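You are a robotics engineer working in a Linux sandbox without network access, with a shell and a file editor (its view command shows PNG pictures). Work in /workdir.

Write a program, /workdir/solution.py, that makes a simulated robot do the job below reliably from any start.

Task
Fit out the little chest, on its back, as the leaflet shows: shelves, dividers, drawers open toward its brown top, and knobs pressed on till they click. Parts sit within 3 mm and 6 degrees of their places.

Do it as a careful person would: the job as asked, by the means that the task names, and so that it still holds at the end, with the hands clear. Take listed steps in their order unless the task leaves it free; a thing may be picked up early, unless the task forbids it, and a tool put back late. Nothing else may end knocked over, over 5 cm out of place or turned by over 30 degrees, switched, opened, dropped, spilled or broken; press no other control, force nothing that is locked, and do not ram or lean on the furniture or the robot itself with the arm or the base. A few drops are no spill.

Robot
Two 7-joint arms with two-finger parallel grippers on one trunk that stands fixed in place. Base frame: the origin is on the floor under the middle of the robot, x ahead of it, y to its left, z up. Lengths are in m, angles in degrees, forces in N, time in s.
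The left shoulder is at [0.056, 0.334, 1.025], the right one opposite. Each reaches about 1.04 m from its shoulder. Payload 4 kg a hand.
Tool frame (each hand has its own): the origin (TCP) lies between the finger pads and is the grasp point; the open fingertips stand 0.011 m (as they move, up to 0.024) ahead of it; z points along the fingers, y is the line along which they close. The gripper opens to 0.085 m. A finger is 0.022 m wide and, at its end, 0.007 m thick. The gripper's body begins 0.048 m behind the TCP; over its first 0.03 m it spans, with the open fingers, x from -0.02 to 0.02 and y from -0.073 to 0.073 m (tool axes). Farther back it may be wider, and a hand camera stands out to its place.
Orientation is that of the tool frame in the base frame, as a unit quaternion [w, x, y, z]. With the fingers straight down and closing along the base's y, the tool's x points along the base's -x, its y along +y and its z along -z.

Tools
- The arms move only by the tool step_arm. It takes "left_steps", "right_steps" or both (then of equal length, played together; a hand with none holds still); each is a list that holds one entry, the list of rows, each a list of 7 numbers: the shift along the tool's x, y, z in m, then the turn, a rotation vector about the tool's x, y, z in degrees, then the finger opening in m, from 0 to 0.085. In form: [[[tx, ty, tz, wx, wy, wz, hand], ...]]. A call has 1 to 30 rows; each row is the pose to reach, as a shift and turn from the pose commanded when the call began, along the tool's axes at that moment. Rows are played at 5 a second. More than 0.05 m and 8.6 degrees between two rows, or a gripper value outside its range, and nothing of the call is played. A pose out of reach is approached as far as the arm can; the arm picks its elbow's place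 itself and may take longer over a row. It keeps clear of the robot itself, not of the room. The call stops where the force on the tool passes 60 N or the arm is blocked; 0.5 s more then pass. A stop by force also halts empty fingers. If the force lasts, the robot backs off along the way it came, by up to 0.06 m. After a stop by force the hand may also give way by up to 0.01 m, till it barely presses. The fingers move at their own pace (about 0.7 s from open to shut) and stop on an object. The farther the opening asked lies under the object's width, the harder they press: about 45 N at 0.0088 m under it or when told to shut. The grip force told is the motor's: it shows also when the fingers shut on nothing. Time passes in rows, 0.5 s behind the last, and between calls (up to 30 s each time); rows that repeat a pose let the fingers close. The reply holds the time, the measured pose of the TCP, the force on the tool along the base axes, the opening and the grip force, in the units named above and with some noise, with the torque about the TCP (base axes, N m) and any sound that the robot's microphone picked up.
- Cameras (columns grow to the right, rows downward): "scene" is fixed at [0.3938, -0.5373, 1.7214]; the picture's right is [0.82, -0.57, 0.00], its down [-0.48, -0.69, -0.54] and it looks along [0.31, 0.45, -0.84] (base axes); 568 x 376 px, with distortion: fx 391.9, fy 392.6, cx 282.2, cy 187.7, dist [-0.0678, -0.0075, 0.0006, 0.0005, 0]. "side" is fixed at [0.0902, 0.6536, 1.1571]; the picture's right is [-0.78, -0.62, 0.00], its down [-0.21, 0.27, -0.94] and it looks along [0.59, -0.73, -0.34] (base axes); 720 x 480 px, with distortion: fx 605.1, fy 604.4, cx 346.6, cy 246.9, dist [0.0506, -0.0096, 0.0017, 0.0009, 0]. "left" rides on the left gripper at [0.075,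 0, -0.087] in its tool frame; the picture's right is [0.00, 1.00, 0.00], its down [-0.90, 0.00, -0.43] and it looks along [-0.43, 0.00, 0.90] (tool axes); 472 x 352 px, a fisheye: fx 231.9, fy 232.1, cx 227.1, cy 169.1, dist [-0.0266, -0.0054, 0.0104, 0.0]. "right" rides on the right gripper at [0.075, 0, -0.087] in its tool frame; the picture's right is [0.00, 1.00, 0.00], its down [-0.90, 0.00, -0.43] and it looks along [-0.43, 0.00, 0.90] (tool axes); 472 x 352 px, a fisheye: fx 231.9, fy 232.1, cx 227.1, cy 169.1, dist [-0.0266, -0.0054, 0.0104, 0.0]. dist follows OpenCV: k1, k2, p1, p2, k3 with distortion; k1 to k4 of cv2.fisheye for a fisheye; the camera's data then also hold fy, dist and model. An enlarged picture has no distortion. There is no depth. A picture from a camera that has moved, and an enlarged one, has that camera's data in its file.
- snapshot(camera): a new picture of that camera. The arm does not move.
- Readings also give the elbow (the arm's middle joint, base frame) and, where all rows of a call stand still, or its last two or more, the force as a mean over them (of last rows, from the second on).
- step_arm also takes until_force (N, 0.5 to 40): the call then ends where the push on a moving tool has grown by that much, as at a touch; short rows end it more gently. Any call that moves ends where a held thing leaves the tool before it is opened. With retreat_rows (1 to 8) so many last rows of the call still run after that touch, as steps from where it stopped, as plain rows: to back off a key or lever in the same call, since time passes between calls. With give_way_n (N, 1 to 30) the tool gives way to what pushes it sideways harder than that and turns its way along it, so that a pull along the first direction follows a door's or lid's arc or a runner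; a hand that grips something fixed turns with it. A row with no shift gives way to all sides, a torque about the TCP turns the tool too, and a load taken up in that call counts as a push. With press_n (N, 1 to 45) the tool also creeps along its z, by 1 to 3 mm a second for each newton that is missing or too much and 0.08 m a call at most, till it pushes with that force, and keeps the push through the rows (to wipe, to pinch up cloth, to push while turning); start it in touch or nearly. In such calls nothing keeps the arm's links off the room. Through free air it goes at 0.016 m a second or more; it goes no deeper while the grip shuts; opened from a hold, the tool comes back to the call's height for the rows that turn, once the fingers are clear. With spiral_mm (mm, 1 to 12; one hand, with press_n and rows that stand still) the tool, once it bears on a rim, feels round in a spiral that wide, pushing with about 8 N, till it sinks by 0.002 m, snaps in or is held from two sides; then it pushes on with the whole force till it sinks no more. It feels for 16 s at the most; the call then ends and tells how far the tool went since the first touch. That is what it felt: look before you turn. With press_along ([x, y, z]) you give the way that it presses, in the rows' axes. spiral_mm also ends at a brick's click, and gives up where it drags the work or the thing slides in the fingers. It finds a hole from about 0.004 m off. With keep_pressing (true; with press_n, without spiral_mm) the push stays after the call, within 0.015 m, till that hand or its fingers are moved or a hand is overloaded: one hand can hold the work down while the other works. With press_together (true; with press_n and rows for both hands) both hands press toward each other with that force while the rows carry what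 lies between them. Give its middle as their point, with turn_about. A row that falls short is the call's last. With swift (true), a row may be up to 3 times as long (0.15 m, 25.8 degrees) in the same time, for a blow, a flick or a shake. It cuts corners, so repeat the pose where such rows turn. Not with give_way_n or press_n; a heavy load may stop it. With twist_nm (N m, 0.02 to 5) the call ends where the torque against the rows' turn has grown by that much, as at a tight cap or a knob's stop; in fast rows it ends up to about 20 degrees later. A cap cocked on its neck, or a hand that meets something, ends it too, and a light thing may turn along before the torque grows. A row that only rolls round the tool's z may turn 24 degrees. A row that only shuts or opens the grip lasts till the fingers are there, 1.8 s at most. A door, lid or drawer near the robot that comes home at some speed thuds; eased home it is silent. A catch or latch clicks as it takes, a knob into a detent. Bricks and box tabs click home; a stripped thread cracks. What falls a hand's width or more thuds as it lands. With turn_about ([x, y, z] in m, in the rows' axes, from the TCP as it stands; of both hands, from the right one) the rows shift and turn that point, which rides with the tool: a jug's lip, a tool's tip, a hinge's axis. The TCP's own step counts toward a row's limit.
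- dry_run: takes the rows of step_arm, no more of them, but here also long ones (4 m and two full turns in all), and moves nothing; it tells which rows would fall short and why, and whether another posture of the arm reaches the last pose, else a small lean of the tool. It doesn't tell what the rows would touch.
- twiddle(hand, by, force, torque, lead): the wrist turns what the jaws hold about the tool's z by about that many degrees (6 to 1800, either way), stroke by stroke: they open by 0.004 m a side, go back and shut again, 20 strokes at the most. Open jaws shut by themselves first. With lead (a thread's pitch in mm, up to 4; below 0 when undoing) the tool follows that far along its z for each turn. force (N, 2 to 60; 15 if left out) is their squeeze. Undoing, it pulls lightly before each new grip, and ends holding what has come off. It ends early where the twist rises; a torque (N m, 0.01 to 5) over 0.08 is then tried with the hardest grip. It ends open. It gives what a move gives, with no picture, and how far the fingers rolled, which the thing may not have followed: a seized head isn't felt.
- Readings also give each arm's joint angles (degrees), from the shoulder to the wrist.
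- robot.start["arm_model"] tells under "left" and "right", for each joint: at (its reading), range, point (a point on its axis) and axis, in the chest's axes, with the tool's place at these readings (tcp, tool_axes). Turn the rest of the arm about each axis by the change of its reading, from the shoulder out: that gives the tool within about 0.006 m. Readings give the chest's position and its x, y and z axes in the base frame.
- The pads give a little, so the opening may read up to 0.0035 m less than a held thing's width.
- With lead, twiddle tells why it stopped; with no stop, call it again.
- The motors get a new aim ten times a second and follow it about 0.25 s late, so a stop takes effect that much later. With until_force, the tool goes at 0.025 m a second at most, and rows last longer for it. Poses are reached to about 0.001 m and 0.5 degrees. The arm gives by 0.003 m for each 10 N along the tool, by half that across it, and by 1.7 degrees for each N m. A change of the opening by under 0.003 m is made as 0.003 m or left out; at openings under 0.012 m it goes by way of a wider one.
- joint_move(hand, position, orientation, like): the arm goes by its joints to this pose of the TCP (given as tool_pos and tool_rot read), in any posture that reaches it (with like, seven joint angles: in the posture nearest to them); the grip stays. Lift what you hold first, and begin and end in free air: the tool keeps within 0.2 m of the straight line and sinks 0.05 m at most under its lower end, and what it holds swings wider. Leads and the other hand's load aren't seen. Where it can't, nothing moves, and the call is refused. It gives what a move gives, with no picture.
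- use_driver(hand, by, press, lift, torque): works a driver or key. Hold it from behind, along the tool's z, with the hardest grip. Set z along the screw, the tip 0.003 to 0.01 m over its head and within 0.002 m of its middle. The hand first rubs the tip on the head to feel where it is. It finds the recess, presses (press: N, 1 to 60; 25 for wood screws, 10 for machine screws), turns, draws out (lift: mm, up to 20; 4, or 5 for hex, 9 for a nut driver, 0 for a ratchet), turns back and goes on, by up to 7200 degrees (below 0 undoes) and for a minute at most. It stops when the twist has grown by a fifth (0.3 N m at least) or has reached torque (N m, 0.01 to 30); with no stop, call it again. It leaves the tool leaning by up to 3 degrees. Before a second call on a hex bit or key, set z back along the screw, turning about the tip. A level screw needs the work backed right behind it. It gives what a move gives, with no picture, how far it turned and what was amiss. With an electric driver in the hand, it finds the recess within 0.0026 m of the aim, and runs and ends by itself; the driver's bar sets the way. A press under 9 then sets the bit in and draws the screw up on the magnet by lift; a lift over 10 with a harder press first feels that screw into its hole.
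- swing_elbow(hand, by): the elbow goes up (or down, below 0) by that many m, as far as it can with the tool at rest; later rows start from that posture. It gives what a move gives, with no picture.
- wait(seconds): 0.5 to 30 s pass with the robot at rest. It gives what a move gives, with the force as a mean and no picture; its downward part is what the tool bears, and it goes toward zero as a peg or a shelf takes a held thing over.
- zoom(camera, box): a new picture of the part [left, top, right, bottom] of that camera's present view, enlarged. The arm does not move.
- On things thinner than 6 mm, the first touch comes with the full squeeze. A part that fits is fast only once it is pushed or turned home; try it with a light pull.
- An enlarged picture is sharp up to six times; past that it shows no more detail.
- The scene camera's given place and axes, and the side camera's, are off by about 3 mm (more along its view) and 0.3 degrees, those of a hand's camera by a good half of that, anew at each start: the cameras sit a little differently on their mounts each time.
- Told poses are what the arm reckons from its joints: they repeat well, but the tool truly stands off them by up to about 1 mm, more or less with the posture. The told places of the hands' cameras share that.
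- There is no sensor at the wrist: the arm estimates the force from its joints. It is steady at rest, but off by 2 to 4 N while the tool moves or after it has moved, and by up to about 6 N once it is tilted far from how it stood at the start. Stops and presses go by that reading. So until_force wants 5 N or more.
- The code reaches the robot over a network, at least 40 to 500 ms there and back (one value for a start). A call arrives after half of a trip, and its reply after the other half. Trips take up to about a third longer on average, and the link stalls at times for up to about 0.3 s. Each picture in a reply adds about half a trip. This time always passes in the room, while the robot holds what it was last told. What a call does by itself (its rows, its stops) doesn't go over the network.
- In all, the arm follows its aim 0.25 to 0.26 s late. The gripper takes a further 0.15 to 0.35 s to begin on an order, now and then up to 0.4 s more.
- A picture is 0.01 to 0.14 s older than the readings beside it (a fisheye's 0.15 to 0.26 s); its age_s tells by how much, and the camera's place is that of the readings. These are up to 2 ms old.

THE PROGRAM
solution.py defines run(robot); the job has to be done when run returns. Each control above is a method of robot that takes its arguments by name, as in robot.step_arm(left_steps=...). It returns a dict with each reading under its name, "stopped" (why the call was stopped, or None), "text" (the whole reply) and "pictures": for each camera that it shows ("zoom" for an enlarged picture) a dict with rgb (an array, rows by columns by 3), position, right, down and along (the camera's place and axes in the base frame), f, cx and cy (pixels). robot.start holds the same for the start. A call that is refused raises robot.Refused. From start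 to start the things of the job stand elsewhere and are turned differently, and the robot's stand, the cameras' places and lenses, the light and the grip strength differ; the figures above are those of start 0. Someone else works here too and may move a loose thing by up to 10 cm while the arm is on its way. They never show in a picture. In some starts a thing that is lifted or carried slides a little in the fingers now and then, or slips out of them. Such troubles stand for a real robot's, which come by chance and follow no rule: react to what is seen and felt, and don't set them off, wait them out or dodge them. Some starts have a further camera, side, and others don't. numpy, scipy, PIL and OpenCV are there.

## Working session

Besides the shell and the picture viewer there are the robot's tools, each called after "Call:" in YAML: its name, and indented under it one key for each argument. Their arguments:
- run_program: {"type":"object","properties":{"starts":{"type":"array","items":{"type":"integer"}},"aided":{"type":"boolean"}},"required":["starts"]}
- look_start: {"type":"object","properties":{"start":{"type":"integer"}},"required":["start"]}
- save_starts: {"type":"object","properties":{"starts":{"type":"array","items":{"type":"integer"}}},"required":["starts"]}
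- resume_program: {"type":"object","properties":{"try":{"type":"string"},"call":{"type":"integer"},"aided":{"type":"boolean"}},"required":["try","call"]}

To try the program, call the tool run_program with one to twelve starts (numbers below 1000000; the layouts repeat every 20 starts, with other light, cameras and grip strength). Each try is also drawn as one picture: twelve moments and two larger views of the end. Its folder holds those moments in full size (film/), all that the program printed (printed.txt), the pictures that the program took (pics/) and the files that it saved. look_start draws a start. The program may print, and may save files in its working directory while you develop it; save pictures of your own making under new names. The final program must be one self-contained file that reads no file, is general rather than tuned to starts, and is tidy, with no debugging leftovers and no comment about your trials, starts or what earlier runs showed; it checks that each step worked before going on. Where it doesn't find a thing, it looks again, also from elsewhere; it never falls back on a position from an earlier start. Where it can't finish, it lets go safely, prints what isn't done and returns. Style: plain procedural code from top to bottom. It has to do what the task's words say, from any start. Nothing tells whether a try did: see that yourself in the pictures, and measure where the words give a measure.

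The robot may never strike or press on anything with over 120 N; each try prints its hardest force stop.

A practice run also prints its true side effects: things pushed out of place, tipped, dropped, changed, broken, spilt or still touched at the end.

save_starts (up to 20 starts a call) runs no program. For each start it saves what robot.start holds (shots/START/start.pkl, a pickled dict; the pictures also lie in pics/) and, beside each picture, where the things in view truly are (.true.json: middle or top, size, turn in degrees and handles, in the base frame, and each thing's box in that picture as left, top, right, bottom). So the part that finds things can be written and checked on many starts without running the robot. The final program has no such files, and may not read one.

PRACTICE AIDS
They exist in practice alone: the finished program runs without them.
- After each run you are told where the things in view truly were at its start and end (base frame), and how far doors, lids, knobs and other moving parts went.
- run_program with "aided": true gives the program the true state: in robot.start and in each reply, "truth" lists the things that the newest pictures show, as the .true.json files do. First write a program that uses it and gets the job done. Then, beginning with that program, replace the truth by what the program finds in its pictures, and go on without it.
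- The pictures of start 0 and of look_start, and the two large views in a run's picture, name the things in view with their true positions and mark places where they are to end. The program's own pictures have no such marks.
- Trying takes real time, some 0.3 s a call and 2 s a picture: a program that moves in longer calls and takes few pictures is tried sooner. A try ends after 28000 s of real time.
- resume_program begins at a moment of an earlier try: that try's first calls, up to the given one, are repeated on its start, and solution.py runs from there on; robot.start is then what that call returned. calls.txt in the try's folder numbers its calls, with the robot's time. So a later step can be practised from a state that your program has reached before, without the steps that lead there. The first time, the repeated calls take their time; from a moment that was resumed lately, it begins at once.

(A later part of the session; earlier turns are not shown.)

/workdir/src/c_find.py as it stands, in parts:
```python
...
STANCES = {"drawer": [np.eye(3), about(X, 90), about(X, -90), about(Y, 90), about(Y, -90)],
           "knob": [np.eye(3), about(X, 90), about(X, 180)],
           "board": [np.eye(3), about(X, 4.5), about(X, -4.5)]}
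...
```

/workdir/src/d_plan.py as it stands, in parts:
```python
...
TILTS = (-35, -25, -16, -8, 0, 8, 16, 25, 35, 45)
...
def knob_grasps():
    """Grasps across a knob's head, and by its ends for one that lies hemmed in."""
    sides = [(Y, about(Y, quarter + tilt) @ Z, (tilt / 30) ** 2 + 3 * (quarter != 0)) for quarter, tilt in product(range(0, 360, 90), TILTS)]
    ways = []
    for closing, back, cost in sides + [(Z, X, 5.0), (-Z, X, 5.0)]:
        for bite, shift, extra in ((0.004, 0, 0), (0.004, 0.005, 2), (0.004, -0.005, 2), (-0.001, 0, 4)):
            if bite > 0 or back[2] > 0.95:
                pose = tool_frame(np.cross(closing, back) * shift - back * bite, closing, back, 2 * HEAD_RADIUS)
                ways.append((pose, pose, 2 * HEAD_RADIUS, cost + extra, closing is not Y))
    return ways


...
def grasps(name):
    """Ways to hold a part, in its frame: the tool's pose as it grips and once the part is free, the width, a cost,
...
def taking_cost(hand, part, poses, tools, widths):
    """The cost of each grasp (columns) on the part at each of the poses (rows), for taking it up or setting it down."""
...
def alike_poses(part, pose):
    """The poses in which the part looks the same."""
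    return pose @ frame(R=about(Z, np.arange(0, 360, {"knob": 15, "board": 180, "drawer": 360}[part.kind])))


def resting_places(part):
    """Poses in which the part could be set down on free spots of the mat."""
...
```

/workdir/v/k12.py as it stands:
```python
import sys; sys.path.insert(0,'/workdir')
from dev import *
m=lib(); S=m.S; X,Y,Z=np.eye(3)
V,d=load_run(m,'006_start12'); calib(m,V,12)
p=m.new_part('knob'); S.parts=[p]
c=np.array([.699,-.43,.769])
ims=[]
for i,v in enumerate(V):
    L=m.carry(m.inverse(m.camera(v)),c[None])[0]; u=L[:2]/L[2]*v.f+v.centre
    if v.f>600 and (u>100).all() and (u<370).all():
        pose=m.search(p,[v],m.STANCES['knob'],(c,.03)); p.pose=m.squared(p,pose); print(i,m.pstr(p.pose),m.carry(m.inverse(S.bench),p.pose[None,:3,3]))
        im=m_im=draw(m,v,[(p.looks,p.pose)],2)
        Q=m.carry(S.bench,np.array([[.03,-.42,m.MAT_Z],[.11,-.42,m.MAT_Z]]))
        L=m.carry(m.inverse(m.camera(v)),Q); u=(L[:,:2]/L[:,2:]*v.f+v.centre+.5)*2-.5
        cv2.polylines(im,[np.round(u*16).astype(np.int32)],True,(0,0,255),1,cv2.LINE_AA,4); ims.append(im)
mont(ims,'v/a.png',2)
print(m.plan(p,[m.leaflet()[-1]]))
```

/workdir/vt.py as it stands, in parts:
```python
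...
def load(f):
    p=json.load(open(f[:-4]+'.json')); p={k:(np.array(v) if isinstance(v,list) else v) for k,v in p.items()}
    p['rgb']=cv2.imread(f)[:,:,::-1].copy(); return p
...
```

View /workdir/v/a.png

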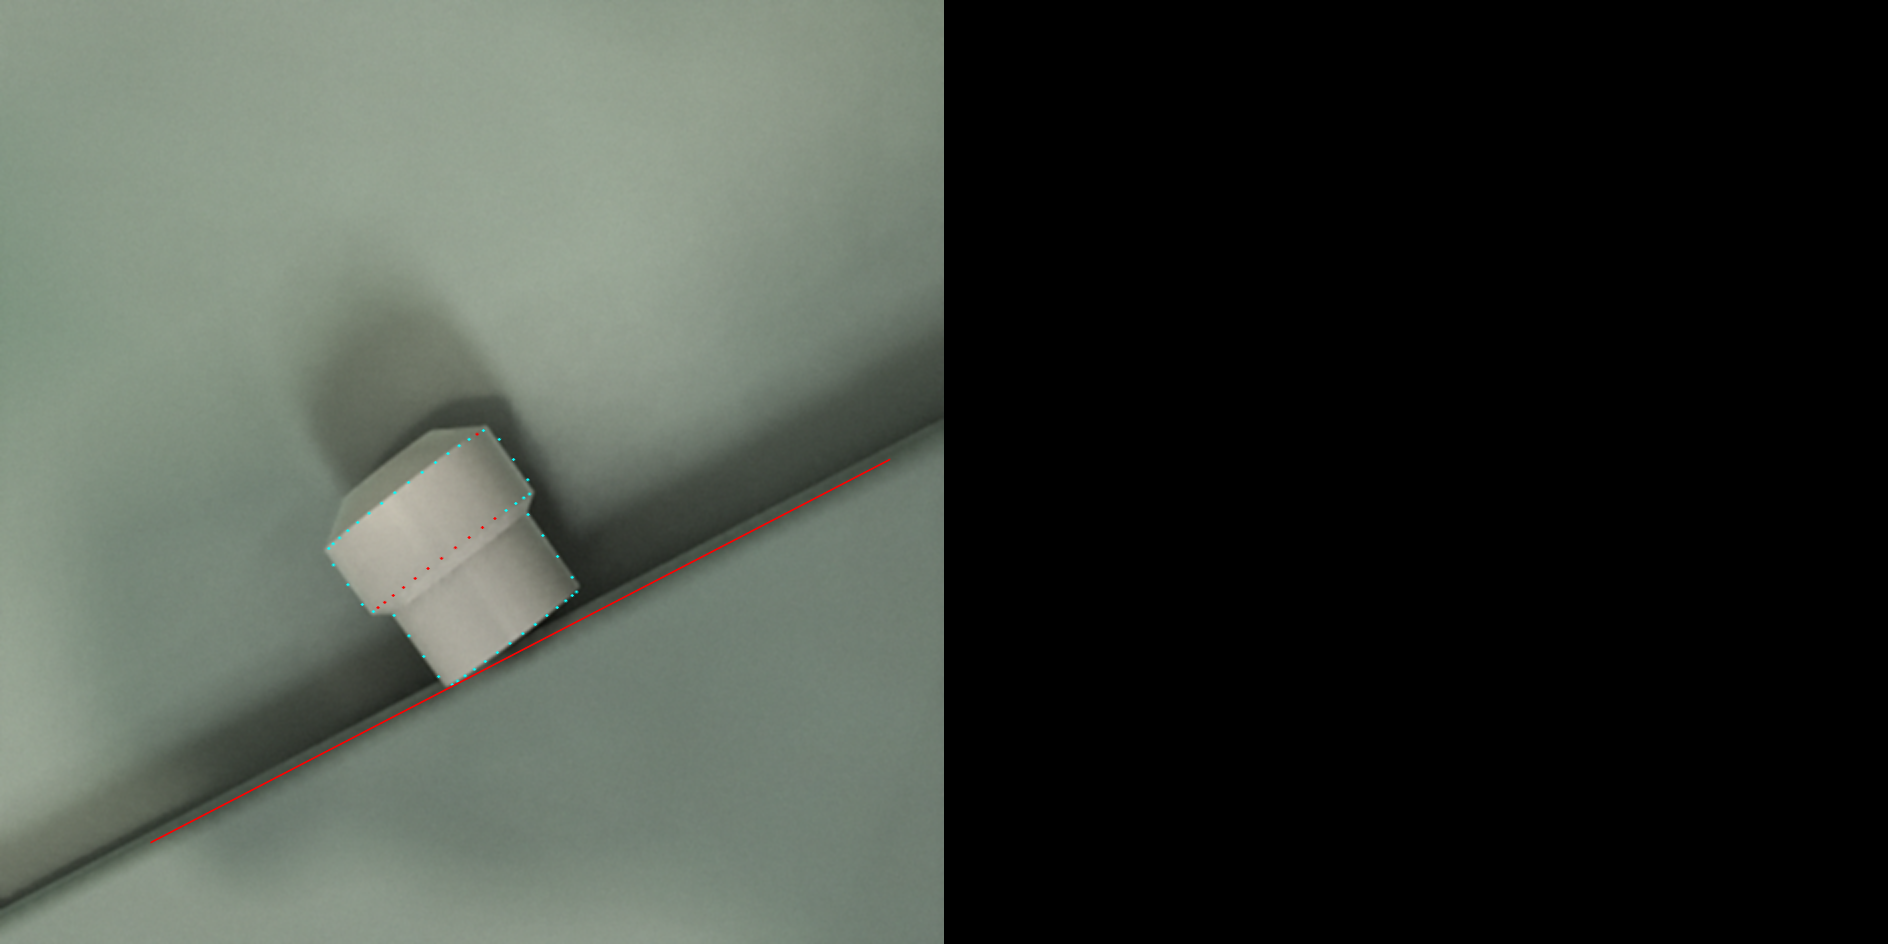

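```bash
cd /workdir && python3 - <<'E'
p='/workdir/src/d_plan.py'; s=open(p).read()
s=s.replace("(-0.001, 0, 4)):\n            if bite > 0 or back[2] > 0.95:","(-0.0015, 0, 3)):\n            if bite > 0 or back[2] > 0.65:")
open(p,'w').write(s)
E
python3 plantest.py 12 5 15; cat runs/005_start6/solution.py | sed -n '/^def run/,$p' | head -120; grep -n "" runs/005_start6/printed.txt | tail -5 | cut -c1-400
```

```text
12 [0.63 0.  ] 9s pur:r5/t25,25 kno:NONE!!
5 [0.63 0.05] 15s gre:r24/t0,0>>l13/t65,25>>l1/t0,0 pur:l13/t25,25>>r1/t0,0 kno:l5/t8,8
15 [ 0.63 -0.05] 11s red:r6/t8,8>>l1/t8,8 kno:l6/t8,8
def run(robot):
    init(robot)
    C=np.array([0.5807,0.0001,0.830]); h='left'
    go('right',[0.45,-0.3,1.05],D)
    def board(src,dst,R,Rd,depth=0.014,drop=0.05):
        src=np.array(src)
        off=-R[:,2]*tip(0.006)+[0,0,-depth]
        go(h,src+off+[0,0,0.08],R,w=0.025); go(h,src+off,R,step=0.02,hold=1,tag='down'); go(h,w=0,tag='shut')
        go(h,dz=0.015,step=0.004,tag='pull');go(h,dz=0.065,step=0.02,tag='lift')
        robot.snapshot(camera=h)
        off=-Rd[:,2]*tip(0.006)+[0,0,-depth]
        p=np.array(dst)+off
        go(h,p+[0,0,0.07],Rd)
        settle(h,p+[0,0,drop+0.002],Rd)
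        zoom(h,np.array(dst)+[0,0,0.01],0.09)
        go(h,p+[0,0,drop-0.003],step=0.002,hold=2,tag='probe')
        if pose(h)[0][2]-G['cmd'][h][0][2]>0.0015:
            go(h,hold=1,press_n=10,spiral_mm=3,press_along=list(Rd.T@[0,0,-1]),tag='spiral')
        q=G['cmd'][h][0].copy();q[2]=p[2]-0.003
        go(h,q,step=0.004,until_force=12,tag='in')
        go(h,w=0.02,tag='open'); go(h,dz=0.07,step=0.02)
    R=Rz(90)@D
    go(h,[0.55,0.25,1.0],R)
    board([0.665,0.245,0.819],C+[-0.0245,0,0],R,R)
    board([0.715,0.245,0.819],C+[0.0245,0,0],Ry(-9)@R,R)
    R=Rz(180)@D@Ry(10)
    go(h,[0.58,0.15,0.95],Rz(170)@D)
    board([0.59,0.145,0.825],C+[0,0,0],R,R,drop=0.006)
    board([0.59,0.19,0.825],C+[0.049,0.028,0],R,R,drop=0.006)
    board([0.59,0.235,0.825],C+[0.049,-0.028,0],R,R,drop=0.006)
    zoom(h,C,0.1)
    # yellow by its sides
    def drawer(h,src,yaw,dst,ty,width,tilt=0,depth=0.012):
        R=Rz(ty)@D@Ry(tilt); src=np.array(src)
        off=-R[:,2]*tip(width)+[0,0,-depth]
        go(h,src+off+[0,0,0.08],R,w=min(0.085,width+0.016)); go(h,src+off,R,step=0.02,hold=1,tag='down'); go(h,w=0,tag='shut')
        go(h,dz=0.09,step=0.02,tag='lift')
        robot.snapshot(camera=h)
        Rd=Rz(-90-yaw)@R; off=-Rd[:,2]*tip(width)+[0,0,-depth]; p=np.array(dst)+off
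        go(h,p+[0,0,0.075],Rd)
        settle(h,p+[0,0,0.052],Rd)
        zoom(h,np.array(dst)+[0,0,0.01],0.07)
        go(h,p+[0,0,0.047],step=0.002,hold=2,tag='probe')
        if pose(h)[0][2]-G['cmd'][h][0][2]>0.0015:
            go(h,hold=1,press_n=10,spiral_mm=3,press_along=list(Rd.T@[0,0,-1]),tag='spiral')
        q=G['cmd'][h][0].copy();q[2]=p[2]+depth+0.004
        go(h,q,step=0.004,until_force=12,tag='in')
        go(h,w=min(0.085,width+0.01),tag='open'); go(h,dz=0.07,step=0.02)
        zoom(h,C,0.1)
    go(h,[0.6,0.3,0.95],Rz(250)@D)
    drawer(h,[0.642,0.384,0.829],31,C+[0.049,0,0.01],301,0.049)
    h='right'
    go('left',[0.5,0.3,1.0],Rz(100)@D)
    go(h,[0.55,-0.2,1.0],Rz(-90)@D)
    drawer(h,[0.615,-0.17,0.829],0,C+[0.049,-0.056,0.01],-90,0.049)
    go(h,[0.45,-0.3,1.0],Rz(-100)@D)
    h='left'
    R=Rz(100)@D; src=np.array([0.4885,0.249,0.787]); off=-R[:,2]*tip(0.018)+[0,0,-0.012]
    go(h,src+off+[0,0,0.06],R,w=0.035); go(h,src+off,R,step=0.02,hold=1,tag='down'); go(h,w=0,tag='shut')
    go(h,dz=0.1,step=0.02); zoom(h,pose(h)[0]+[0,0,-0.02],0.03)
    p=C+[0.049,0,0.028]+off
    go(h,p+[0,0,0.03],R); settle(h,p+[0,0,0.011],R); zoom(h,C+[0.049,0,0.02],0.035)
    for k in range(9): go(h,dz=-0.002,hold=2,tag='press')
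    go(h,w=0.03,tag='open'); go(h,dz=0.05,step=0.02); zoom(h,C+[0.049,0,0.02],0.05)
157:press l 237.2 z 0.8958 err [-3.1  1.2 26.3] [-0.35 -0.6  -0.67] F [-17.5, 10.3, 41.2] 0.0177 22.9 
158:press l 238.3 z 0.8957 err [-2.6  1.2 28.2] [-0.43 -0.69 -0.67] F [-18.9, 11.1, 44.0] 0.0177 22.4 
159:press l 239.5 z 0.8956 err [-2.6  1.2 30.1] [-0.5  -0.78 -0.67] F [-19.5, 11.9, 46.2] 0.0177 22.7 
160:open l 241.8 z 0.8984 err [-2.5  0.1 32.9] [-0.65 -0.95 -0.76] F [-3.5, 0.8, 1.4] 0.0304 0.0 
161: l 243.0 z 0.9082 err [-1.8  3.5 -7.3] [ 0.72  1.04 -0.51] F [-1.6, 1.7, -1.0] 0.0304 0.0 
```

```bash
cd /workdir && cat >> v/k12.py <<'E'
w=m.grasps('knob'); src=m.alike_poses(p,p.pose)
t=m.taking_cost('right',p,src,w.gripping,w.width)+w.cost
print(np.isfinite(t).sum(), t.min())
pl=m.resting_places(p); print(len(pl))
th=m.taking_cost('right',p,pl,w.carrying,w.width)
up=pl[:,2,2]>.9; ly=abs(pl[:,2,2])<.1
for k in range(len(w.cost)):
    if np.isfinite(th[up,k]).any() and np.isfinite(th[ly,k]).any(): print(k,np.round(-w.gripping[k][:3,2],2),th[up,k].min(),th[ly,k].min())
for k in range(len(w.cost)):
    if abs(-w.gripping[k][2,2]-.707)<.01: print(k,np.round(w.gripping[k][:3,3],4),th[up,k].min(),th[ly,k].min())
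E
python3 v/k12.py
```

```text
22 [ 698.1 -430.5  770.8] [180.   88.5  98.2] [[ 0.06647436 -0.43059983 -0.05797872]]
None
60 3.181678509801386
216
36 [0.0145 0.     0.0145] inf inf
37 [0.0181 0.     0.011 ] inf inf
38 [0.011  0.     0.0181] 1.795663208584549 inf
39 [0.0184 0.     0.0184] 1.718300177653672 inf
127 [-0.0145  0.      0.0145] inf inf
128 [-0.011   0.      0.0181] 1.653330780739157 inf
129 [-0.0181  0.      0.011 ] inf inf
130 [-0.0184  0.      0.0184] 1.6533068067521164 inf
```

```bash
cd /workdir && sed -i 's/"knob": \[np.eye(3), about(X, 90), about(X, 180)\]/"knob": [np.eye(3), about(Y, 90), about(Y, 180)]/' src/c_find.py && python3 - <<'E'
p='/workdir/src/d_plan.py'; s=open(p).read()
s=s.replace("(tilt / 30) ** 2 + 3 * (quarter != 0)) for quarter, tilt in product(range(0, 360, 90), TILTS)]","(tilt / 30) ** 2 + 1.5 * (quarter != 0)) for quarter, tilt in product(range(0, 360, 90), TILTS)]")
open(p,'w').write(s)
E
python3 plantest.py 12; python3 - <<'E'
import pickle
d=pickle.load(open('/workdir/shots/0/start.pkl','rb')); print(list(d)); print(d['text'][:300] if 'text' in d else '')
E
grep -h -o "\[['\"][A-Za-z].*\]$" runs/*/printed.txt | sed 's/[0-9.]\+/N/g' | sort | uniq -c | sort -rn | head; grep -v "^[a-z]* [lr] " runs/005_start6/printed.txt | cut -c1-250 | head -30
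```

```text
12 [0.63 0.  ] 11s pur:r5/t25,25 kno:r22/t0,0>>l8/t55,35
['stopped', 'text', 'time', 'left_tool_pos', 'left_tool_rot', 'left_force', 'left_wrist_torque', 'left_grip_width', 'left_grip_force', 'left_joint angles', 'left_elbow', 'right_tool_pos', 'right_tool_rot', 'right_force', 'right_wrist_torque', 'right_grip_width', 'right_grip_force', 'right_joint angles', 'right_elbow', 'chest position', 'chest axes', 'pictures', 'arm_model']
time: 0.0
left_tool_pos: [0.4532, 0.2997, 1.0822]
left_tool_rot: [0.0, 0.0, 1.0, -0.002]
left_force: [0.0, 0.0, 0.0]
left_wrist_torque: [0.0, 0.0, 0.0]
left_grip_width: 0.0853
left_grip_force: 0.0
left_joint angles: [-45.6, 32.3, -84.1, 85.4, 31.9, 90.7, 143.0]
left_elbow: [0.206, 0.494, 1.384]
righ
      6 ['right hand out of reach, approached as far as the arm can: row N']
      3 ['left hand out of reach, approached as far as the arm can: row N']
      1 ['the right tool went since the first touch: [N, -N, -N]', 'stopped in row N (right hand): it sank and bears again, or is held from two sides; the commanded pose is now the measured one']
      1 ['the left tool went since the first touch: [-N, N, -N]']
```

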